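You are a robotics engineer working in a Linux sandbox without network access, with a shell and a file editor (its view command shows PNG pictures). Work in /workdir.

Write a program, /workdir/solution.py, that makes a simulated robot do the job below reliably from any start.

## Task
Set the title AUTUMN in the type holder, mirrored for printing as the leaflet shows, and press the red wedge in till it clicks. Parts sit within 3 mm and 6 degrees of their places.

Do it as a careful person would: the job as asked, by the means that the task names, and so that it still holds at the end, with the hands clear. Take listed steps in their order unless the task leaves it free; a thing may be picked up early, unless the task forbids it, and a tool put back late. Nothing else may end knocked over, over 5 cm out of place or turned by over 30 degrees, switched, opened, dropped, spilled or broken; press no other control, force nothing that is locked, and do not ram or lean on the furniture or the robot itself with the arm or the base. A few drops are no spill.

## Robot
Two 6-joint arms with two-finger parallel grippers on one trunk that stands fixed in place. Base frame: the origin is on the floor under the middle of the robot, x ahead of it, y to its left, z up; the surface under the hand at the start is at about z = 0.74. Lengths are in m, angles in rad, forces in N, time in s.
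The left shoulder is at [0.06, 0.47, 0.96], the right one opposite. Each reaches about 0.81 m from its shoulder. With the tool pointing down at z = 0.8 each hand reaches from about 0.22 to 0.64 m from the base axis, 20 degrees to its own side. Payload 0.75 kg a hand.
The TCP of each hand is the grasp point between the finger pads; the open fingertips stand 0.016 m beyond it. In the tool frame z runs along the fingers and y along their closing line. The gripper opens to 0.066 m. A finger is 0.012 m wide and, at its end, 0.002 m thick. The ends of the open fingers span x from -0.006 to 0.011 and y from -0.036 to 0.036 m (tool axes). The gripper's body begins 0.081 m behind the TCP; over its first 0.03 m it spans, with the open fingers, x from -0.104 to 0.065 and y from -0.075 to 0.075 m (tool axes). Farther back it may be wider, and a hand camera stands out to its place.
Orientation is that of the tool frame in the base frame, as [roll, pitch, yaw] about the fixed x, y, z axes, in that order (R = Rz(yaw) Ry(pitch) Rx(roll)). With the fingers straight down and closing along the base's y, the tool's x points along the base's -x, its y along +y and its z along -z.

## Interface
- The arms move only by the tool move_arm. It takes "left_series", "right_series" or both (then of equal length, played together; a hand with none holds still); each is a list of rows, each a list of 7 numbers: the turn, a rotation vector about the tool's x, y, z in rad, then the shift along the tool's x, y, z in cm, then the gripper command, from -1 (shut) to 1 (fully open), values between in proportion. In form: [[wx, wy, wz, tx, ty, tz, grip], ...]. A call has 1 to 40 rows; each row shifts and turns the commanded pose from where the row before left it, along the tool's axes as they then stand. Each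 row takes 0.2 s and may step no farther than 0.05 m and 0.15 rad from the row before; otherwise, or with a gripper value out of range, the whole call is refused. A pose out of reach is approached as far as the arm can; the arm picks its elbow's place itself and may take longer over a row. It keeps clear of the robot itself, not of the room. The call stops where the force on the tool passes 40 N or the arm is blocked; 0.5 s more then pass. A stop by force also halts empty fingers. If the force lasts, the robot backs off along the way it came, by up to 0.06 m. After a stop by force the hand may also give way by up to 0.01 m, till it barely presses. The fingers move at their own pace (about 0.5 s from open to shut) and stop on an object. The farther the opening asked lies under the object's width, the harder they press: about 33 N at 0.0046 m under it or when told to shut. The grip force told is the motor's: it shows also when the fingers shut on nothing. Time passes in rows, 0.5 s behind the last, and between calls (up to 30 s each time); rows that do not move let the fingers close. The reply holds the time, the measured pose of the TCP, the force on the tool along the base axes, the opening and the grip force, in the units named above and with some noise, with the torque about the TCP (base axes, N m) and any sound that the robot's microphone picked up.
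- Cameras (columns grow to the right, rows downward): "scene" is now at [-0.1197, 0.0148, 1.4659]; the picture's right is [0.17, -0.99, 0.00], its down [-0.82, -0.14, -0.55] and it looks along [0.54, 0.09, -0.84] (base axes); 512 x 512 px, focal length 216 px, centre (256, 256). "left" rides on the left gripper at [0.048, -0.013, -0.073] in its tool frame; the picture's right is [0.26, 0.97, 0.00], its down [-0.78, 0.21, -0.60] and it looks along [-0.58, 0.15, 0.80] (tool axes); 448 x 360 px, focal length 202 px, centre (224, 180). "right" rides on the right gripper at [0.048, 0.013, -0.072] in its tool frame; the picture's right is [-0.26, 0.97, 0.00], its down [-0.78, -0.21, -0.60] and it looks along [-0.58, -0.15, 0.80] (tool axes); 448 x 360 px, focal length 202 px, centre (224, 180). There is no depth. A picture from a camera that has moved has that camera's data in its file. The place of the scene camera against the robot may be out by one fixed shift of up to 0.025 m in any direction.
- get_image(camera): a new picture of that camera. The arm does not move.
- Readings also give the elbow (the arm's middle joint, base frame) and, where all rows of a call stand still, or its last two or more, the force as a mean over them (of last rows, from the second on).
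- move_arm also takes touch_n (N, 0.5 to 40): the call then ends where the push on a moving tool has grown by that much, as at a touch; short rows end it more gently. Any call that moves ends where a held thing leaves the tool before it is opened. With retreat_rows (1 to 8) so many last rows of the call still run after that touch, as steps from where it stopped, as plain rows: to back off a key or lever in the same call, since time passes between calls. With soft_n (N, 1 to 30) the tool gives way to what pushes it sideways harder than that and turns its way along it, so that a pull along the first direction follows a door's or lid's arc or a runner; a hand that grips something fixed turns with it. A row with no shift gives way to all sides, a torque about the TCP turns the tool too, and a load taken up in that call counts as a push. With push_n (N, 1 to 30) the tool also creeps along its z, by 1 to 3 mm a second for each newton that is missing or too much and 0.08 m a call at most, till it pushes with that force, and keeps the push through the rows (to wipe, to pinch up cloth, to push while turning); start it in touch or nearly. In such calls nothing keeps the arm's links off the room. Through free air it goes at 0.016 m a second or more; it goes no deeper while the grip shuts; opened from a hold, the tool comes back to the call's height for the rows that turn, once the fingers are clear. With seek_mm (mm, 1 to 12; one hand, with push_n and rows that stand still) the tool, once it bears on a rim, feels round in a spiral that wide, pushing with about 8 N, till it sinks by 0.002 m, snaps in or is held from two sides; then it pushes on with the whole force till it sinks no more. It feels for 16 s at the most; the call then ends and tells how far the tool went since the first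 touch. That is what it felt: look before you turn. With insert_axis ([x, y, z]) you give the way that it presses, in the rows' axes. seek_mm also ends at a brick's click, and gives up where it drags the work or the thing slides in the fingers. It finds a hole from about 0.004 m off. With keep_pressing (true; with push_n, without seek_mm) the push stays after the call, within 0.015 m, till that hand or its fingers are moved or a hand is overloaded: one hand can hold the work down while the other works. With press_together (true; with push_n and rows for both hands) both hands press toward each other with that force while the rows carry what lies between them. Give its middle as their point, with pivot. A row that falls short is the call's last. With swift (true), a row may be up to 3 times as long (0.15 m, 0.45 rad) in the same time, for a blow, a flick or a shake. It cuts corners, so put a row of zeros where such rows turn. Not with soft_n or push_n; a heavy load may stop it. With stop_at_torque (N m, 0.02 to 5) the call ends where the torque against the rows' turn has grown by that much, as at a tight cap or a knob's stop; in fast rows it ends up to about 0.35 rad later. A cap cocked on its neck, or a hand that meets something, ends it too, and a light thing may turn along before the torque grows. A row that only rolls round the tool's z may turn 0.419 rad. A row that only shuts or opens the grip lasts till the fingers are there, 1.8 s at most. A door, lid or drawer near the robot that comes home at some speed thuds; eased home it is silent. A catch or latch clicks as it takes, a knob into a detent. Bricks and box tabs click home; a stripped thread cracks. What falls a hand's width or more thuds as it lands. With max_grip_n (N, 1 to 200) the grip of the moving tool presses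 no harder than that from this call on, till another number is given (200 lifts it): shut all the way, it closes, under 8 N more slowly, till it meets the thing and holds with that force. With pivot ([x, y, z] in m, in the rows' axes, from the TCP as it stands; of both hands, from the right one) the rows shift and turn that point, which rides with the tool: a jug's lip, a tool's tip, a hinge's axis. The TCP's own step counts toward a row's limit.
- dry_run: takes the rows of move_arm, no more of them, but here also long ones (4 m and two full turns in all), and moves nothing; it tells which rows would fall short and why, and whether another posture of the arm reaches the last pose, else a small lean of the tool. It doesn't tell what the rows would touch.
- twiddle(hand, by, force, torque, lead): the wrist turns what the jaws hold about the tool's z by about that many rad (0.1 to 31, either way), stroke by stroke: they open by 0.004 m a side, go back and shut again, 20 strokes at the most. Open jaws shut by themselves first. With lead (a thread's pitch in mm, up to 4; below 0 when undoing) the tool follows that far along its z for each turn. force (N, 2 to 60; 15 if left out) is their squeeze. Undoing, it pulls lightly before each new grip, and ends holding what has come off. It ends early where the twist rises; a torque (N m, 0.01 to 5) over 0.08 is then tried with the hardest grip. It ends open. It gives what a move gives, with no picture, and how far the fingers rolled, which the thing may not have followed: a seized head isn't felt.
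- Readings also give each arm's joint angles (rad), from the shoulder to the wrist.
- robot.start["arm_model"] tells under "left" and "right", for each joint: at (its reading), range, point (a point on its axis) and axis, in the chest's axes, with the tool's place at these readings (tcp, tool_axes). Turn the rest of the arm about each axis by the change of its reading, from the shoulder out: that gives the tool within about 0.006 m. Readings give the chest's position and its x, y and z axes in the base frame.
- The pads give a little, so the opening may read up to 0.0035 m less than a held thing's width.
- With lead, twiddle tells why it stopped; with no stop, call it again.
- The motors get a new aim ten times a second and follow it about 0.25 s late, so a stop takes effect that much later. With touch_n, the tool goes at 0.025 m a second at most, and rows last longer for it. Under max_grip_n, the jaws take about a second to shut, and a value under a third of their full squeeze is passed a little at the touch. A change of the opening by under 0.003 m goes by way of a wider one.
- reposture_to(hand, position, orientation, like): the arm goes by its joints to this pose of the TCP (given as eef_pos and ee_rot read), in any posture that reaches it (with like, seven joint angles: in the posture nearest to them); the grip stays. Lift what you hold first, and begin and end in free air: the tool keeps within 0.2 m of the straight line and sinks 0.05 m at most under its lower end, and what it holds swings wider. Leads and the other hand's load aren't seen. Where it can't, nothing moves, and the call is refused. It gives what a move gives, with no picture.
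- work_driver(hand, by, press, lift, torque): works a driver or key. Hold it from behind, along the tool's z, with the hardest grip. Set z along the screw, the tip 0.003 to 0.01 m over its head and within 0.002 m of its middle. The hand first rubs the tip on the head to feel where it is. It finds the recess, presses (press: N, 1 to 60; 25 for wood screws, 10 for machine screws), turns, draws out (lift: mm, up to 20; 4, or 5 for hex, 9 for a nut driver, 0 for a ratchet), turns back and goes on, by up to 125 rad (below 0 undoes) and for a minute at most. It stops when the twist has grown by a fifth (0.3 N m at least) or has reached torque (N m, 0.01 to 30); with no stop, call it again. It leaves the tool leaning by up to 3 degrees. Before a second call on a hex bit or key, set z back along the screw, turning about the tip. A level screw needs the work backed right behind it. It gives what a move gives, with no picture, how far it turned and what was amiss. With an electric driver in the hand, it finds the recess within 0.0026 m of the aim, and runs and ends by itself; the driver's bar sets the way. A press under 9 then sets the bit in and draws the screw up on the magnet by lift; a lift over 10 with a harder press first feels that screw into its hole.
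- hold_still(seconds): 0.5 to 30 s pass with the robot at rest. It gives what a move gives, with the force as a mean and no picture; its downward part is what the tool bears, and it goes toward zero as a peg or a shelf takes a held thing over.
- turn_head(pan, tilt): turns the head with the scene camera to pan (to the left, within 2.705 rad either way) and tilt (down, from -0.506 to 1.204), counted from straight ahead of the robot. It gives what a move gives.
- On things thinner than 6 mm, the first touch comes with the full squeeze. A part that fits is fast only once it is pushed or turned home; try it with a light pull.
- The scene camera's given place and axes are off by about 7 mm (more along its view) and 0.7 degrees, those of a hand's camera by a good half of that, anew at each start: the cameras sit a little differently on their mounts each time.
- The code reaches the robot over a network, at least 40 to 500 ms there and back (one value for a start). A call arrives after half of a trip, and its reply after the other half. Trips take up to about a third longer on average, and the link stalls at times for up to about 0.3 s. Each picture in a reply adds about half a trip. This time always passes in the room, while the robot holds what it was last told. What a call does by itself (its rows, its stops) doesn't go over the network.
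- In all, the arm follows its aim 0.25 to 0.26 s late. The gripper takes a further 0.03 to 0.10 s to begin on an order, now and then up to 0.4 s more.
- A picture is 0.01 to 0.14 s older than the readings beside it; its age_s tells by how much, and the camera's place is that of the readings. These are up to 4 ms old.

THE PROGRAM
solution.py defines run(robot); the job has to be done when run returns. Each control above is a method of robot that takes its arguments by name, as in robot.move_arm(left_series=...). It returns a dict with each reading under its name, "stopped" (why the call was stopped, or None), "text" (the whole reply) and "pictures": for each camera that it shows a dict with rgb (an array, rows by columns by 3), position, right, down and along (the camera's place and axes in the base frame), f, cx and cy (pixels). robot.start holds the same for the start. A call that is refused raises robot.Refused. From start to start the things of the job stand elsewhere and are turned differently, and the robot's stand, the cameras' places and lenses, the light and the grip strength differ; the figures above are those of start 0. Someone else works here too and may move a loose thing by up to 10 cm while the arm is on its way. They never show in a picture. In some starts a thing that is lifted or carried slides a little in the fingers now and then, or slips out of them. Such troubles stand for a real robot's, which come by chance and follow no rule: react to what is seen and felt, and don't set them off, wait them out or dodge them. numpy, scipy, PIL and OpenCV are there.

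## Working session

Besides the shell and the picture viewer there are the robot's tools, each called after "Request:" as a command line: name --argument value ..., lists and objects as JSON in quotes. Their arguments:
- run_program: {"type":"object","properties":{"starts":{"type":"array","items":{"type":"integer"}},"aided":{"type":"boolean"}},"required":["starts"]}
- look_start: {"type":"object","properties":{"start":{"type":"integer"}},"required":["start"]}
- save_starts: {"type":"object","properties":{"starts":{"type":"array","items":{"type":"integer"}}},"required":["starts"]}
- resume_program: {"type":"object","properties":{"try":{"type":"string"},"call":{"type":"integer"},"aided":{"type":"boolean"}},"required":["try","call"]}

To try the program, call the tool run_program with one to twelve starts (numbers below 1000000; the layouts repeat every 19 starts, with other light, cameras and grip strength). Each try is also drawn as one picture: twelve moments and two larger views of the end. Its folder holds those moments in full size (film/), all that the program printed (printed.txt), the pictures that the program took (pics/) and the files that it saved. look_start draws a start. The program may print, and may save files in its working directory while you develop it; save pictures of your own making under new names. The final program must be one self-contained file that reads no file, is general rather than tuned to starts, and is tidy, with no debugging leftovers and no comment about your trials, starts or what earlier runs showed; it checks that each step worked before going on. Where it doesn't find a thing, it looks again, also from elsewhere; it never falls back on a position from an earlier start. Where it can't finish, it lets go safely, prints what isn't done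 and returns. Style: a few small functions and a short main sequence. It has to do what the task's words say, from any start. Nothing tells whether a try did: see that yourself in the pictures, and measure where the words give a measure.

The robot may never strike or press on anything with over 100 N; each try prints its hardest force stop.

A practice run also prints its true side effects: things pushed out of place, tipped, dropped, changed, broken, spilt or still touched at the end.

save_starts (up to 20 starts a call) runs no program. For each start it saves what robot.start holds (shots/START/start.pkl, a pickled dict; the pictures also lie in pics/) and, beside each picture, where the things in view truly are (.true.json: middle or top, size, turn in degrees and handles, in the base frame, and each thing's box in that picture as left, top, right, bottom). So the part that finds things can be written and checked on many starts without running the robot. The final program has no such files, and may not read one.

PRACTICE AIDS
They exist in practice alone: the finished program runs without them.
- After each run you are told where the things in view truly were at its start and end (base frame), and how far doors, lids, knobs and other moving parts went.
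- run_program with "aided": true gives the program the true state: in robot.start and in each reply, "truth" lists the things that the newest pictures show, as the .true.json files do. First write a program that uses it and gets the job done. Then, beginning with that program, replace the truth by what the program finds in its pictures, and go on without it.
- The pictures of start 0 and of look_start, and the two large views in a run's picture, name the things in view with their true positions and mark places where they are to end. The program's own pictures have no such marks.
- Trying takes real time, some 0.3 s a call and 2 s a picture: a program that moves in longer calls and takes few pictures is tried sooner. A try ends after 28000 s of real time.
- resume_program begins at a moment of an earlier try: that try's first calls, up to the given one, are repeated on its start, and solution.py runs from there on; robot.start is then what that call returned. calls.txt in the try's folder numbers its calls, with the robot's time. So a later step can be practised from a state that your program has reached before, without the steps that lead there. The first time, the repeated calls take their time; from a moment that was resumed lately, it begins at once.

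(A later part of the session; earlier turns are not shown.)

```bash
cd /workdir; sed -n 860,1210p solution.py
```

```text
    def place(self, arm, thing, fit):
        """Takes a thing as lying on the table where a fit shows it."""
        thing.put(on_table(arm.camera() @ fit.pose), ON_TABLE)
        return self.absorb(arm, thing, fit)

    def unexplained(self, view, arm, things, points=()):
        """The free pixels that none of these things, and none of these sets of points, covers."""
        free, view.free = view.free, view.free.copy()
        for thing in things:
            view.cover(apply(inv(arm.camera()) @ thing.pose(), thing.shape.corners), 2 if thing.seen or self.expected(arm, thing)[2] else 25)
        for corners in points:
            view.cover(apply(inv(arm.camera()), corners), 2)
        usable, view.free = view.free, free
        return usable

    def patches(self, view, arm, kind, usable):
        """The patches of a part's colour and about its size: their middles in the picture and over the table."""
        for middle, area in blobs((evidence(tint_of(view, kind)) > 0) * usable):
            point = self.on_level(view, arm, middle, 0.014)
            if point is not None:
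                depth = apply(inv(arm.camera()), point)
                if 200 < area * depth[2] ** 3 / norm(depth) / (MM * view.focal) ** 2 < 2400:
                    yield middle, point

    def find_parts(self, view, arm, kinds, farthest=0.7):
        """Reads the patches of these parts' colour that no known thing accounts for."""
        known = [thing for thing in self.things() if thing.parent or thing is self.holder
                 or thing.seen and thing.clarity > 0.75 * clarity(view, inv(arm.camera()) @ thing.pose())]
        usable = self.unexplained(view, arm, known)
        for _, point in self.patches(view, arm, kinds[0], usable):
            if point[0] < farthest:
                self.read_part(view, arm, kinds, np.r_[point[:2], TABLE], usable)

    def sight(self, view, arm):
        return view, arm.camera(), self.blockers(arm)

    def stray_guesses(self, view, arm, kind, place):
        """Poses in which a part that has fallen near a place would suit a patch that nothing accounts for, the best first."""
        heights, guesses = Table().heights(self.lying()), []
        for middle, point in self.patches(view, arm, kind, self.unexplained(view, arm, self.parts, self.holder.solids()[-2:])):
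            point = self.on_level(view, arm, middle, 0.012 + min(at(heights, point), 0.023))
            if point is not None and norm(point[:2] - place[:2]) < 0.1:
                guesses += any_way(SHAPES[kind], point)
        return [T for score, T in best_in_all([self.sight(view, arm)], SHAPES[kind], guesses, 4) if score > 4]

    def read_part(self, view, arm, kinds, point, usable):
        """Finds which part lies at a point, and how. A reading from a clearer view isn't overruled."""
        to_camera = inv(arm.camera())
        clear = clarity(view, to_camera @ pose(point))
        old = next((part for part in self.loose() if part.kind in kinds and norm(part.pose()[:2, 3] - point[:2]) < 0.024), None)
        if old and clear < 0.8 * old.clarity:
            kinds = [old.kind]
        guesses = [(kind, to_camera @ pose(point) @ yaw(angle * DEG)) for kind in kinds for angle in range(0, 360, 12)]
        blockers = [(thing.shape, to_camera @ thing.pose()) for thing in self.things() if thing.seen and thing is not old]
        kind, fit = read_off(view, guesses, usable, blockers)
        if fit.matched < 0.7 or view.sample(view.free, view.project(apply(fit.pose, SHAPES[kind].corners))).mean() < 0.8:
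            return
        for part in self.loose(kind):
            if kind == "wedge" and abs(gap(to_camera @ part.pose(), fit.pose)[5]) > np.pi / 2:
                part.base = part.base @ yaw(np.pi)
            if (part is old or not part.seen) and self.absorb(arm, part, fit):
                part.seen, part.clarity = True, max(clear, part.clarity)
                return
        part = old or Thing(self.belief, kind, np.eye(4))
        part.kind, part.clarity, part.seen = kind, clear, self.place(arm, part, fit)
        if part.seen and not old:
            self.parts.append(part)

    def is_gone(self, view, arm, part):
        """Whether the place of a part is in plain view and shows nothing of its colour."""
        points = apply(inv(arm.camera()) @ part.pose(), (part.shape.corners * 3 + part.shape.corners.mean(0)) / 4)
        pixels = view.project(points)
        in_view = (view.sample(view.free, pixels) > 0) & ~hidden(points, self.blockers(arm, part))
        tinted = view.sample(evidence(tint_of(view, part.kind)), pixels) > 0
        return in_view.all() and points[:, 2].max() < 0.3 and tinted.mean() < 0.2 and self.expected(arm, part)[2]


# ---------------------------------------------------------------- free space

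MAP_CORNER, MAP_SIZE = np.array([0.0, -0.7]), (1400, 800)    # cells of 1 mm; rows run along y
CLUTTER_HEIGHT, WALL_HEIGHT, LEAFLET_SLOPE = 0.075, 1.0, np.tan(26 * DEG)
ROBOT_FRONT, ROBOT_HEIGHT = 0.2, 0.095                       # the plate that the robot stands on


def cells(points):
    """Column and row on the table's map."""
    return np.clip(np.round((points[..., :2] - MAP_CORNER) / MM).astype(np.int32), 0, np.array(MAP_SIZE[::-1]) - 1)


def at(table_map, points):
    column, row = cells(np.asarray(points)).T
    return table_map[row, column]


def onto_table(view, camera, image):
    """An image laid onto the table's map; zero where the camera doesn't see the table."""
    to_camera = inv(camera) @ np.array([[MM, 0, MAP_CORNER[0]], [0, MM, MAP_CORNER[1]], [0, 0, TABLE], [0, 0, 1]])
    lens = np.array([[view.focal, 0, view.centre[0]], [0, view.focal, view.centre[1]], [0, 0, 1]])
    laid = cv2.warpPerspective(image.astype(np.float32), lens @ to_camera[:3], MAP_SIZE[::-1], flags=cv2.WARP_INVERSE_MAP | cv2.INTER_LINEAR)
    depth = to_camera[2, 0] * np.arange(MAP_SIZE[1]) + to_camera[2, 1] * np.arange(MAP_SIZE[0])[:, None] + to_camera[2, 2]
    return laid * ((depth > 0.03) & (depth < 0.5))


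class Table:
    """Maps of the table: its extent, where it was seen bare, where there is room for a part, and how high the leaflet stands."""

    def __init__(self):
        self.extent, self.bare, self.roomy = np.zeros((3, *MAP_SIZE), np.uint8)
        self.leaflet = np.zeros(MAP_SIZE, np.float32)

    def find_leaflet(self, shots, holder):
        """Finds the line behind the holder that best parts the grey table from the cream paper."""
        column, row = cells(holder)
        cream = np.full(MAP_SIZE, 0.05)
        for view, camera in shots:
            bare, warmth = onto_table(view, camera, view.bare) > 0.9, onto_table(view, camera, view.warmth)
            grey = warmth[:, :column + 30][bare[:, :column + 30]]
            if len(grey) > 1000:
                cream += bare * np.clip((warmth - np.median(grey)) / 0.022 - 1, -1, 1)
        behind = cream[:, column + 260::-1].cumsum(1)[:, ::-1]
        lines, rows = grid(column + np.arange(30, 230), np.arange(-0.1, 0.105, 0.01)), np.arange(-130, 131, 2)
        foot, slant = lines[behind[row + rows, np.round(lines[:, :1] + lines[:, 1:] * rows).astype(int)].sum(1).argmax()]
        beyond = np.arange(MAP_SIZE[1]) - foot - slant * (np.arange(MAP_SIZE[0])[:, None] - row)
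        self.leaflet = np.maximum(beyond * MM / LEAFLET_SLOPE, 0).astype(np.float32)

    def add(self, view, camera, things, known):
        """Enters what a picture shows. Known things, and the pixels that they cover, count as bare table."""
        laid = (onto_table(view, camera, view.bare) > 0.5).astype(np.uint8)
        for thing in things:
            draw_hull(laid, apply(thing.pose(), thing.shape.corners), 1, 8)
        self.bare |= laid | (onto_table(view, camera, known) > 0.5)
        self.roomy |= (cv2.distanceTransform(laid, cv2.DIST_L2, 3) > 24) & (self.leaflet == 0)

    def mark_out(self):
        """Takes the room seen so far for the table's extent. To the right it goes on out of sight; to the left a wall joins the leaflet."""
        if not self.roomy.any():
            raise Setback("the table isn't to be seen")
        seen = cv2.findNonZero(self.roomy)
        cv2.fillConvexPoly(self.extent, cv2.convexHull(np.vstack([seen, seen * np.int32([1, 0])])), 1)
        beside = self.leaflet[seen[..., 1].max() + 15:]
        beside[beside > 0] = WALL_HEIGHT

    def clutter(self):
        """Where something unknown stands, or may stand."""
        return cv2.morphologyEx(self.extent & ~self.bare, cv2.MORPH_OPEN, np.ones((13, 13)))

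    def heights(self, things):
        """A map of how high things stand over the table."""
        heights = np.zeros(MAP_SIZE, np.float32)
        heights[:, :round(ROBOT_FRONT / MM)] = ROBOT_HEIGHT
        for corners in sorted((corners for thing in things for corners in thing.solids()), key=lambda corners: corners[:, 2].max()):
            draw_hull(heights, corners, corners[:, 2].max() - TABLE, 2)
        return np.maximum(np.maximum(heights, self.leaflet), cv2.dilate(self.clutter(), np.ones((17, 17))) * np.float32(CLUTTER_HEIGHT))


def draw_hull(table_map, points, value, margin):
    hull = cv2.convexHull(cells(points))
    cv2.fillConvexPoly(table_map, hull, value)
    cv2.polylines(table_map, [hull], True, value, 2 * margin)


FINGER_SECTIONS = [(16, -3.5, 7.5, 3), (8, -6, 9, 6.5), (0, -9, 11, 10), (-12, -13, 13, 15), (-30, -19, 17, 25), (-55, -28, 24, 40)]
FINGER = np.vstack([grid(np.linspace(back, front, 4), (0, thick), [z]) for z, back, front, thick in FINGER_SECTIONS])
HAND_BODY = MM * np.vstack([grid((-30, 0, 30), np.linspace(-75, 75, 9), (-81, -111)),      # the fingers' rail
                            grid((45, 68), (-30, 0, 30), (-70, -111)),                     # the camera
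                            grid([-104], (-24, 0, 24), (-92, -115)), grid([-65], (-24, 0, 24), [-81]),
                            grid((-40, 0, 40), (-45, 0, 45), (-150, -200, -240))])         # the wrist


def hand_points(opening, tips=True):
    """Points on the hand's outside, in the tool's frame."""
    finger = FINGER if tips else FINGER[FINGER[:, 2] < -20]
    return np.vstack([HAND_BODY] + [finger_points(finger, opening, s) * MM for s in (-1, 1)])


def clearance(heights, T, points):
    """How high these points of the tool stay over whatever is under them."""
    points = apply(T, points)
    return (points[:, 2] - TABLE - at(heights, points)).min()


# ---------------------------------------------------------------- getting about and looking

def pointing(position, turn, lean):
    """The tool pointing down, turned about the vertical; a positive lean swings its tip toward the camera's side."""
    return pose(position) @ yaw(turn) @ pitch(np.pi + lean)


HOVER = 0.032
STEEP, SLANT = (0, -0.064, 0.147), (0, -0.015, 0.165)    # where a camera has the point that it looks at
PARKING = {side: pointing((0.27, -0.36 * s, TABLE + 0.22), 0, 0) for side, s in SIGN.items()}


def travel(world, arm, target, opening=None):
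    """Takes a hand to a pose by the lowest way that is clear, with the other hand parked."""
    for other in world.arms:
        if other is not arm and not other.parked and target is not PARKING[arm.side]:
            park(world, other)
    world.active, arm.parked = arm, False
    heights, points = world.heights(), hand_points(max(arm.opening, opening or 0))
    for thing in world.held(arm):
        points = np.vstack([points, apply(thing.local(), thing.shape.corners)])
    ways = []
    for rise in (0, 0.015, 0.03, 0.05, 0.08, 0.12, 0.17):
        over, back = up(min(rise, 0.03)), pose((-0.3 * max(rise - 0.03, 0), 0, rise))
        way = [arm.angles(T) for T in (over @ arm.pose(), back @ arm.pose(), back @ target, over @ target, target)]
        room = min(clearance(heights, arm.pose(q), points) for q in np.linspace(*way[1:3], int(norm(way[2] - way[1]) / 0.03) + 2))
        if rise == 0 or min(arm.reserve(back @ arm.pose()), arm.reserve(back @ target)) > -0.02:
            ways.append((min(room, 0.012) - rise / 100, way))
        if room > 0.012:
            break
    if opening and not world.held(arm):
        arm.grip = min(opening / 0.033 - 1, 1.0)
    arm.follow(max(ways, key=lambda entry: entry[0])[1])
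    if norm(gap(arm.pose(), target)[:3]) > 0.018:
        arm.follow([arm.angles(target)])


def lift(arm, height=HOVER):
    arm.follow([arm.angles(up(height) @ arm.pose())], pace=0.015)


def park(world, arm):
    travel(world, arm, PARKING[arm.side])
    arm.parked = True


def look_at(world, point, vary=0, side=None):
    """Takes a picture of a point from above, from the handiest place (vary > 0 gives others), or aslant from a given side."""
    heights, choices = world.heights(), []
    turns, leans, aim = (range(0, 360, 30), (0, 15, 30), STEEP) if side is None else ((side - 25, side, side + 25), (0, -10), SLANT)
    for arm, turn, lean in itertools.product(world.arms, turns, leans):
        T = pointing((0, 0, 0), turn * DEG, lean * DEG)
        T[:3, 3] = np.r_[point[:2], TABLE] - apply(T @ arm.mount(), aim)
        overhang = apply(T, (0, 0, -HAND))[0] - point[0]
        if arm.reserve(T) > 0.05 and clearance(heights, T, hand_points(0.066)) > 0.025 and (overhang < 0 or side is not None):
            choices.append((norm(arm.angles(T) - arm.q) + 2 * (arm is not world.active), arm, T))
    if choices:
        _, arm, T = sorted(choices, key=lambda choice: choice[0])[4 * vary % len(choices)]
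        travel(world, arm, T, 0.066)
        return world.look(arm)


Shot = namedtuple("Shot", "view arm q")


def overview(world, arm, vary):
    """Takes pictures of one half of the table and of its middle from well above; vary (-1 to 1) shifts the places."""
    shots, s = [], SIGN[arm.side]
    for x, y, turn, lean in ((0.3, 0.13, -10, 3), (0.37, 0.13, 10, -8), (0.41, 0.13, -5, -22), (0.33, -0.02, 28, -5)):
        place = (x - 0.015 * abs(vary), -s * (y - 0.03 * vary), TABLE + 0.19 + 0.03 * abs(vary))
        travel(world, arm, pointing(place, s * (turn + 10 * vary) * DEG, lean * DEG), 0.066)
        shots.append(Shot(world.photo(arm), arm, arm.q))
    # The fingers are the one thing that is dark in the same place in all these pictures.
    blend = copy.copy(shots[0].view)
    blend.rgb = np.max([shot.view.rgb for shot in shots], axis=0)
    world.measure_fingers(blend, arm)
    return shots


def replay(world, shots):
    """Gives each shot's view and arm, with the arm taken as standing where it then stood."""
    now = [(arm, arm.q) for arm in world.arms]
    try:
        for view, arm, q in shots:
            arm.stand(q)
            yield view, arm
    finally:
        for arm, q in now:
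            arm.stand(q)


def survey(world):
    """Finds afresh the holder, the leaflet behind it, the parts, and whatever else stands on the table."""
    vary = (0, 1, -1)[world.setbacks % 3]
    shots = [shot for arm in sorted(world.arms, key=lambda arm: arm is not world.active) for shot in overview(world, arm, vary)]
    world.forget()
    for view, arm in replay(world, shots):
        world.mask_fingers(view, arm)
        world.level(view, arm)
    if not any([world.find_holder(view, arm) for view, arm in replay(world, shots)]):
        raise Setback("the holder isn't to be seen")
    world.anchor()
    world.table.find_leaflet([(view, arm.camera()) for view, arm in replay(world, shots)], world.holder.pose()[:3, 3])
    for view, arm in replay(world, shots):
        world.study(view, arm)
    world.table.mark_out()


def find_stray(world, view, kind, place):
    """If a picture shows a part that has fallen over or lies on the holder, looks at it from all sides to learn how it lies."""
    shape, sights, guesses = SHAPES[kind], [world.sight(view, world.active)], world.stray_guesses(view, world.active, kind, place)
    if not guesses:
        return
    place = apply(guesses[0], shape.corners.mean(0))
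    for side in (0, 90, 180, 270):
        if view := look_at(world, place, side=side):
            sights.append(world.sight(view, world.active))
            guesses += world.stray_guesses(view, world.active, kind, place)
    score, T, doubt = which_way_up(sights, shape, guesses)
    if score > 6 and all(norm(other.pose()[:2, 3] - place[:2]) > 0.02 for other in world.loose()):
        part = Thing(world.belief, kind, T)
        part.put(T, doubt)
        part.clarity = CLEAR
        world.parts.append(part)
        look_at(world, place)


def search(world, kind):
    """Looks closely where a part was last, and at whatever is unread or was read from afar, till one more such part is found."""
    places = [] if world.last_place is None else [world.last_place, world.holder.pose()[:3, 3]]
    places += [MAP_CORNER + middle * MM for middle, area in blobs(world.table.clutter()) if area < 2500]
    places += [part.pose()[:2, 3] for part in sorted(world.loose(), key=lambda part: part.clarity) if part.clarity < 1000]
    known = len(world.loose(kind))
    for place in places:
        view = look_at(world, place, world.setbacks)
        if view and len(world.loose(kind)) <= known:
            find_stray(world, view, kind, place)
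        if len(world.loose(kind)) > known:
            return
    raise Setback(f"the {kind} isn't to be seen")


# ---------------------------------------------------------------- grips and plans

ROW = [*TITLE, "wedge"]
SLOTS = np.array([STOP - sum(WIDTH[kind] + 0.25 for kind in ROW[:n + 1]) + WIDTH[ROW[n]] / 2 for n in range(len(TITLE))] + [7.5 - STOP]) * MM
TIPS, TIP_HEIGHT = [(-0.003, 0, 0.016), (0.007, 0, 0.016)], 0.0115
LEANS = (0, 10, -10, 20, -20, 25, -25, 30, -30, 35, -35, 40, -40)

# tool: the tool's pose in the part's frame. width: what the fingers close on.
Grip = namedtuple("Grip", "arm tool opening width")


def grips(world, kind, turns=(0, 180)):
    """The ways to hold a part by its upper half. Narrow parts are held off their middle, clear of their neighbour in the row."""
    for arm, turn, lean, play in itertools.product(world.arms, turns, LEANS, (16, 9)):
        tool, width = pointing((0, 0, 0), turn * DEG, lean * DEG), WIDTH[kind] if turn % 180 else DEPTH
        tool[:3, 3] = -apply(tool, PAD)
        tool[0, 3] -= np.clip(12.5 - WIDTH[kind] / 2, 0, 4) * MM * (turn % 180 == 0)
        tool[2, 3] += TIP_HEIGHT - apply(tool, TIPS)[:, 2].min()
        yield Grip(arm, tool, (width + play) * MM, width * MM)


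def stray_grips(world, kind):
    """The ways to hold a part from any side, also over an edge, as is needed to turn it over."""
    middle, size = SHAPES[kind].corners.mean(0), np.ptp(SHAPES[kind].corners, axis=0)
    for arm, turn, lean in itertools.product(world.arms, QUARTER_TURNS, (0, 22, 45, 68)):
        tool = turn @ pitch(lean * DEG)
        tool[:3, 3] = middle - 0.24 * size * tool[:3, 2] - apply(tool, PAD)
        width = abs(size @ tool[:3, 1])
```

```bash
cd /workdir; sed -n 1210,1564p solution.py
```

```text
        width = abs(size @ tool[:3, 1])
        yield Grip(arm, tool, width + 0.012, width)


def ease(heights, grip, T, tips=True):
    """Up to 1 where a grip has reach and room to spare with the part at this pose; below 0 where it has none."""
    tool = T @ grip.tool
    reach = min(grip.arm.reserve(tool), grip.arm.reserve(up(HOVER) @ tool)) / 0.15
    return reach if reach < 0 else min(reach, clearance(heights, tool, hand_points(grip.opening, tips)) / 0.01, 1)


def merit(world, grip, *eases):
    """Ranks grips by their tightest spot. Better are upright and wide-open ones, a steep view, the hand at work, and untried ones."""
    bonus = -0.5 * (1 + grip.tool[2, 2]) + 10 * (grip.opening - grip.width) + min(grip.tool[2, 0] + 0.17, 0) + 0.05 * (grip.arm is world.active)
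    return min(eases) * np.exp(bonus) * 0.7 ** sum(np.abs(tool - grip.tool).max() < 0.2 for tool in grip.arm.tried)


def slot_pose(world, x, z=FLOOR * MM, y=0):
    return world.holder.pose() @ pose((x, y, z))


def setting_ease(world, heights, grip, index):
    """The ease of a grip at a slot; less where the fingers lean over the row."""
    fitting = abs(grip.tool[1, 1]) > 0.9 and apply(grip.tool, TIPS)[:, 2].min() > TIP_HEIGHT - 0.001
    return fitting * ease(heights, grip, slot_pose(world, SLOTS[index]), False) * (1 + 0.6 * min(grip.tool[0, 2], 0))


def setting_grips(world, index):
    """The grips with which a part can go into its slot, each with its ease there."""
    heights = world.heights()
    eases = [(setting_ease(world, heights, grip, index), grip) for grip in grips(world, ROW[index])]
    if max(value for value, _ in eases) <= 0:
        raise Setback(f"no hand reaches the place of the {ROW[index]}")
    return [(value, grip) for value, grip in eases if value > 0]


def free_spots(world, heights):
    """Places to put a part down, apart from each other; those first that both hands reach."""
    spots, chosen = grid(np.arange(0.26, 0.52, 0.015), np.arange(-0.25, 0.25, 0.015), [TABLE]), []
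    room = at(cv2.distanceTransform((heights == 0).astype(np.uint8), cv2.DIST_L2, 3), spots)
    free = at(world.table.roomy & world.table.extent, spots) & (room > 28)
    for n in np.argsort(norm(spots[:, :2] - (0.35, 0), axis=1) - 3 * MM * np.minimum(room, 48)):
        if free[n] and all(norm(spots[n] - spot) > 0.025 for spot in chosen):
            chosen.append(spots[n])
    return chosen[:20]


def relays(world, part, face, taking, onward):
    """Plans (merit, taking grip, pose) to lay a part on a free spot on one of its faces, where an onward grip can take it."""
    heights, lying = world.heights(but=part), up(-apply(face, part.shape.corners)[:, 2].min()) @ face
    taking, onward = (sorted(((value, grip) for value, grip in ways if value > 0 and (face @ grip.tool)[2, 2] < -0.6),
                             key=lambda way: -merit(world, way[1], way[0]))[:6] for ways in (taking, onward))
    for spot, turn in itertools.product(free_spots(world, heights) if taking else [], np.arange(0, 360, 30) * DEG):
        T = pose(spot) @ yaw(turn) @ lying
        after = max([merit(world, grip, value, ease(heights, grip, T)) for value, grip in onward] + [0.001])
        effort = norm(gap(part.pose(), T) * (0.5, 0.5, 0.5, 0.01, 0.01, 0.01))
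        for value, grip in taking:
            yield merit(world, grip, value, ease(heights, grip, T)) * after * np.exp(-effort), grip, T


def plan_relay(world, part, taking, setting):
    """The best way to stand a part where a setting grip can take it, or else to lay it where it can be stood up."""
    plans = [plan for plan in relays(world, part, FACES[0], taking, setting) if plan[0] > 0]
    if not plans:
        righting = [(1, grip) for grip in stray_grips(world, part.kind) if grip.tool[2, 2] < -0.6]
        plans = [plan for face in FACES[1:] for plan in relays(world, part, face, taking, righting) if plan[0] > 0]
    return max(plans, key=lambda plan: plan[0], default=(0, None, None))


def plan(world, kind, setting):
    """Chooses a part and a grip: one that can set it, or else one that can bring it to a better spot. Strays come first."""
    parts, plans = [part for part in world.loose(kind) if part.is_stray()] or world.loose(kind), []
    for part in parts:
        heights = world.heights(but=part)
        for flip in (np.eye(4), yaw(np.pi))[:1 + (kind == "wedge")]:
            plans += [(merit(world, grip, value, ease(heights, grip, part.pose() @ flip)), part, flip, grip) for value, grip in setting]
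    if max(plan[0] for plan in plans) < 0.5 * max(merit(world, grip, value) for value, grip in setting):
        for part in parts:
            heights, ways = world.heights(but=part), stray_grips(world, kind) if part.is_stray() else grips(world, kind, (0, 90, 180, 270))
            value, grip, _ = plan_relay(world, part, [(ease(heights, grip, part.pose()), grip) for grip in ways], setting)
            plans.append((value / 2, part, np.eye(4), grip))
    value, part, flip, grip = max(plans, key=lambda plan: plan[0])
    if value <= 0:
        raise Setback(f"no hand can take the {kind}")
    part.base = part.base @ flip
    return part, grip


# ---------------------------------------------------------------- handling

ROUGH = spread(1.2, 1.5)


def pick(world, part, grip):
    """Looks at a part from just over it and again between the fingers, then takes it, unless it has proved to lie otherwise."""
    arm, kind, world.last_place = grip.arm, part.kind, part.pose()[:3, 3]
    arm.tried.append(grip.tool)
    travel(world, arm, up(HOVER) @ part.pose() @ grip.tool, grip.opening)
    for height in (HOVER, 0):
        expected = part.pose()
        world.look(arm)
        if part not in world.parts or height and not part.seen:
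            raise Setback(f"the {kind} isn't where it was")
        if (part.kind != kind or np.any(np.abs(gap(expected, part.pose())) > spread(10, 15))
                or height and ease(world.heights(but=part), grip, part.pose()) < 0):
            return lift(arm, HOVER - height)
        if height:
            arm.settle(up(0.02) @ part.pose(), inv(grip.tool), spread(2.5, 3))
        arm.settle(part.pose(), inv(grip.tool), ROUGH * (1.5 if height else 1))
    if np.any(np.abs(gap(part.pose(), arm.pose() @ inv(grip.tool))) > spread(5, 6)):
        raise Setback(f"the fingers don't get round the {kind}")
    arm.set_opening(0)
    if abs(arm.opening + 0.0015 - grip.width) > 0.004:
        arm.set_opening(grip.opening)
        raise Setback(f"the fingers didn't close on the {kind}")
    part.grip, part.steady, part.taken_from = grip, not part.is_stray(), part.pose()
    hold(arm, part, inv(arm.pose()) @ part.pose())


def watch(world, part, slide=1.0):
    """Measures how the held part sits in the fingers: it is steady if it shows there, neither turned nor slid aside."""
    world.belief.blur(part.own, IN_HAND * (1, 0.2, 1, 0.2, 1, 0.2) * slide)
    world.look(part.parent)
    part.steady = part.seen and np.all(np.abs(gap(inv(part.grip.tool), part.local())) < spread((5, 5, 9), 15))


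def carry(world, part, T):
    travel(world, part.parent, T @ inv(part.local()))
    watch(world, part)


def release(part, opening):
    """Opens the fingers and lifts them off the part."""
    arm = part.parent
    part.put(part.pose(), spread(1, 1))
    arm.set_opening(opening)
    lift(arm)


def put_down(world, part, setting=()):
    """Puts the held part on a free spot, from where one of the setting grips can take it; failing that, back where it was.
    If it wasn't held steadily, it has to be found anew."""
    arm, grip, steady = part.parent, part.grip._replace(tool=inv(part.local())), part.steady
    value, _, spot = plan_relay(world, part, [(1, grip)], setting)
    spot = spot if value else part.taken_from
    carry(world, part, up(HOVER + 0.004) @ spot)
    if value and ease(world.heights(), grip, spot) < 0:
        return
    level = part.local() @ inv(spot) @ pose(spot[:3, 3])
    arm.settle(up(0.007) @ pose(spot[:3, 3]), level, spread(3, 1.5))
    arm.settle(pose(spot[:3, 3]), level, spread((3, 3, 1), (1.5, 1.5, 3)), 3)
    release(part, grip.opening)
    part.put(spot, LYING)
    if not steady:
        world.lose(part)


def check_entry(world, part):
    """Measures the held part against the holder, which has to show in this picture or the one before."""
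    shown = world.holder_shows()
    world.belief.blur(world.holder.own, spread((0.3, 0.3, 0), (0, 0, 0.2)))
    watch(world, part, 0.3)
    if not part.steady or not (shown or world.holder_shows()):
        raise Setback(f"the {part.kind} and the holder don't both show where they should")


def enter(world, part, x):
    """Lowers the held part between the rails, the last bit by the shoulder alone, so that no other joint's backlash leads it astray.
    Where it catches, eases off and tries again, a step away from the nearer rail and at times a little back from the row."""
    arm, aside, fine = part.parent, 0, spread((0.8 if part.kind == "wedge" else 1.5, 0.4, 1.2), (1, 1.5, 0.6))
    arm.settle(slot_pose(world, x, 0.042), part.local(), spread(2, 2))
    check_entry(world, part)
    for back, step in np.array([(0, 0.8), (0.3, 0.6), (0, 0.9), (0.8, 1.2), (0, 1.5), (-0.7, 1.5), (0.8, 0)]) * MM:
        arm.settle(slot_pose(world, x - back, (RAIL_TOP + 4) * MM, aside), part.local(), fine * 1.5)
        check_entry(world, part)
        arm.settle(slot_pose(world, x - back, (RAIL_TOP + 2) * MM, aside), part.local(), fine)
        sag = arm.sag
        arm.settle(slot_pose(world, x, (RAIL_TOP - 4) * MM), part.local(), spread((20, 20, 1.5), 20), 4, movers=[SHOULDER])
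        check_entry(world, part)
        _, y, z = gap(world.holder.pose(), part.pose())[:3]
        if z < (RAIL_TOP - 2) * MM:
            return sag
        arm.relax(sag)
        aside -= step * np.sign(y)
    raise Setback(f"the {part.kind} doesn't go between the rails")


def row_end(world):
    """Where the row ends along the holder."""
    return min([STOP * MM] + [part.local()[0, 3] - WIDTH[part.kind] * MM / 2 for part in world.row()])


def set_part(world, part, index):
    """Brings the held part over the holder; from there puts it in clear of the row, slides it up to it and lets go."""
    arm, half, is_block = part.parent, WIDTH[part.kind] * MM / 2, part.kind != "wedge"
    x = max(row_end(world) - half - 0.007, SLOTS[-1] - 0.8 * MM)
    if norm(gap(slot_pose(world, x, 0.053), part.pose())[:3]) > 0.018:
        return carry(world, part, slot_pose(world, x, 0.053))
    sag = enter(world, part, x)
    x = SLOTS[index]
    arm.settle(slot_pose(world, x, (FLOOR + 2 - is_block) * MM), part.local(), spread((0.7, 1.2, 1.5), 1.5), 5)
    arm.relax(sag)
    x = gap(world.holder.pose(), part.pose())[0]
    release(part, 0.04)
    part.put(pose((x, 0, FLOOR * MM)), spread(1, 1), world.holder)
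    world.row_checked = False


def poke(world, start, end):
    """Moves the shut fingertips by steps from one point (x, z) of the holder to another, till it clicks or the force grows."""
    heights, way = world.heights(), np.subtract(end, start) / norm(np.subtract(end, start))
    ways = [grip._replace(tool=up(-TIP_HEIGHT) @ grip.tool, opening=0) for grip in grips(world, "wedge", (90, 270))]
    grip = max(ways, key=lambda grip: merit(world, grip, ease(heights, grip, slot_pose(world, *end), False)))
    arm, tip, latched = grip.arm, inv(grip.tool), world.latched()
    arm.tried.append(grip.tool)
    travel(world, arm, slot_pose(world, start[0], 0.06) @ grip.tool, 0.04)
    world.look(arm)
    if not world.holder_shows():
        raise Setback("the holder doesn't show where it should")
    arm.set_opening(0)
    arm.settle(slot_pose(world, start[0], 0.045), tip, ROUGH)
    arm.settle(slot_pose(world, *start), tip, ROUGH)
    sag = arm.sag
    for _ in range(16):
        left = (end - gap(world.holder.pose(), arm.pose() @ tip)[[0, 2]]) @ way
        if left > 0.5 * MM and arm.force[2] < 25 and world.latched() == latched:
            arm.settle(slot_pose(world, *(end - way * max(left - 0.003, 0))), tip, spread((0.4, 2, 0.4), 2), 1, 25)
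    arm.relax(sag)
    lift(arm)
    world.row_checked = False


def press_down(world, part):
    """Presses on a block's face, or on the wedge till it clicks. If that has been in vain, the last part is to come out again."""
    part.presses += 1
    if part.presses > 3 and part is world.row()[-1]:
        return part.put(part.pose(), spread(3, 4))
    x, top = (SLOTS[-1] - MM, WEDGE_HIGH - 4) if part.kind == "wedge" else (part.local()[0, 3], TYPE_HIGH)
    poke(world, (x, 0.045), (x, (FLOOR + top - 1) * MM))


def look_at_row(world):
    """Measures the row from above, from up to three places. Gives the parts that don't show."""
    unseen = world.row()
    world.belief.blur(world.holder.own, spread((1.5, 1.5, 0), (0, 0, 0.7)))
    for vary in range(3):
        for part in unseen:
            if part.kind == "wedge":
                part.put(pose((SLOTS[-1], 0, FLOOR * MM)), spread((1, 0.7, 1.5), 2), world.holder)
            else:
                part.put(part.local(), spread((2, 0.7, 1), 2) * (1 + vary), world.holder)
        if unseen and look_at(world, np.mean([part.pose()[:3, 3] for part in unseen], axis=0), vary):
            unseen = [part for part in unseen if not part.seen]
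    return unseen


def check_row(world):
    """Presses down what stands proud or doesn't show, and pushes up what has stayed behind."""
    unseen, row = look_at_row(world), world.row()
    for part in row[:len(TITLE) if world.latched() else None]:
        miss = gap(pose((0, 0, (FLOOR + (part.kind == "wedge")) * MM)), part.local())
        if part in unseen or miss[2] > 2.5 * MM or norm(miss[3:]) > 7 * DEG:
            return press_down(world, part)
    if 0 < len(row) <= len(TITLE):
        home = SLOTS[len(row) - 1] - WIDTH[row[-1].kind] * MM / 2
        if row_end(world) < home - 0.003:
            return poke(world, (row_end(world) - 0.01, 0.031), (home - 0.004, 0.031))
    world.row_checked = True


# ---------------------------------------------------------------- the job

def advance(world):
    """Does the next thing: checks the row, presses the wedge, or finds, takes, moves or sets the part for the first empty slot."""
    index, held = len(world.row()), world.held()
    if not held and not world.row_checked:
        return check_row(world)
    if index == len(ROW):
        return press_down(world, world.row()[-1])
    kind = ROW[index]
    if not held and len(world.loose(kind)) < ROW[index:].count(kind):
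        return search(world, kind)
    setting = setting_grips(world, index)
    if not held:
        return pick(world, *plan(world, kind, setting))
    if held[0].steady and setting_ease(world, world.heights(), held[0].grip, index) > 0.4 * max(value for value, _ in setting):
        return set_part(world, held[0], index)
    put_down(world, held[0], setting)


def recover(world):
    """Lifts the hand. A part that has left the fingers is forgotten, and one that is loose in them is put down."""
    world.row_checked = False
    for part in world.held():
        if part.parent.opening < part.grip.width - 0.006:
            world.lose(part)
    lift(world.active)
    for part in world.held():
        if not part.steady:
            put_down(world, part)


def is_done(world):
    return len(world.row()) == len(ROW) and world.latched() and world.row_checked


def work(world):
    """Goes on till the job is done or has long been stuck. After a setback it looks over the whole table anew."""
    furthest, stuck, fresh = 0, 0, False
    while not is_done(world) and stuck < 70:
        try:
            if not fresh:
                if world.setbacks:
                    recover(world)
                survey(world)
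                for part in world.held():
                    part.steady = False
            fresh = True
            advance(world)
        except TROUBLES as trouble:
            print(f"Setback: {trouble}.")
            fresh, world.setbacks, stuck = False, world.setbacks + 1, stuck + 4
        stuck += 1
        if len(world.row()) > furthest:
            furthest, stuck = len(world.row()), 0
            for arm in world.arms:
                arm.tried.clear()


def withdraw(world):
    """Puts down what is still held and takes the hands clear."""
    for _ in range(4):
        with contextlib.suppress(*TROUBLES):
            for part in world.held():
                put_down(world, part)
            if not world.held():
                park(world, world.active)
                return


def report(world):
    missing = ROW[len(world.row()):]
    if is_done(world):
        print(f"{TITLE} is set and the wedge has clicked in.")
    elif missing:
        print(f"Not done: still to be set: {', '.join(missing)}; the wedge isn't pressed in.")
    else:
        print("Not done: " + ("the row doesn't show as seated." if world.latched() else "the wedge hasn't clicked in."))


def run(robot):
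    world = World(robot)
    work(world)
    withdraw(world)
    report(world)
```

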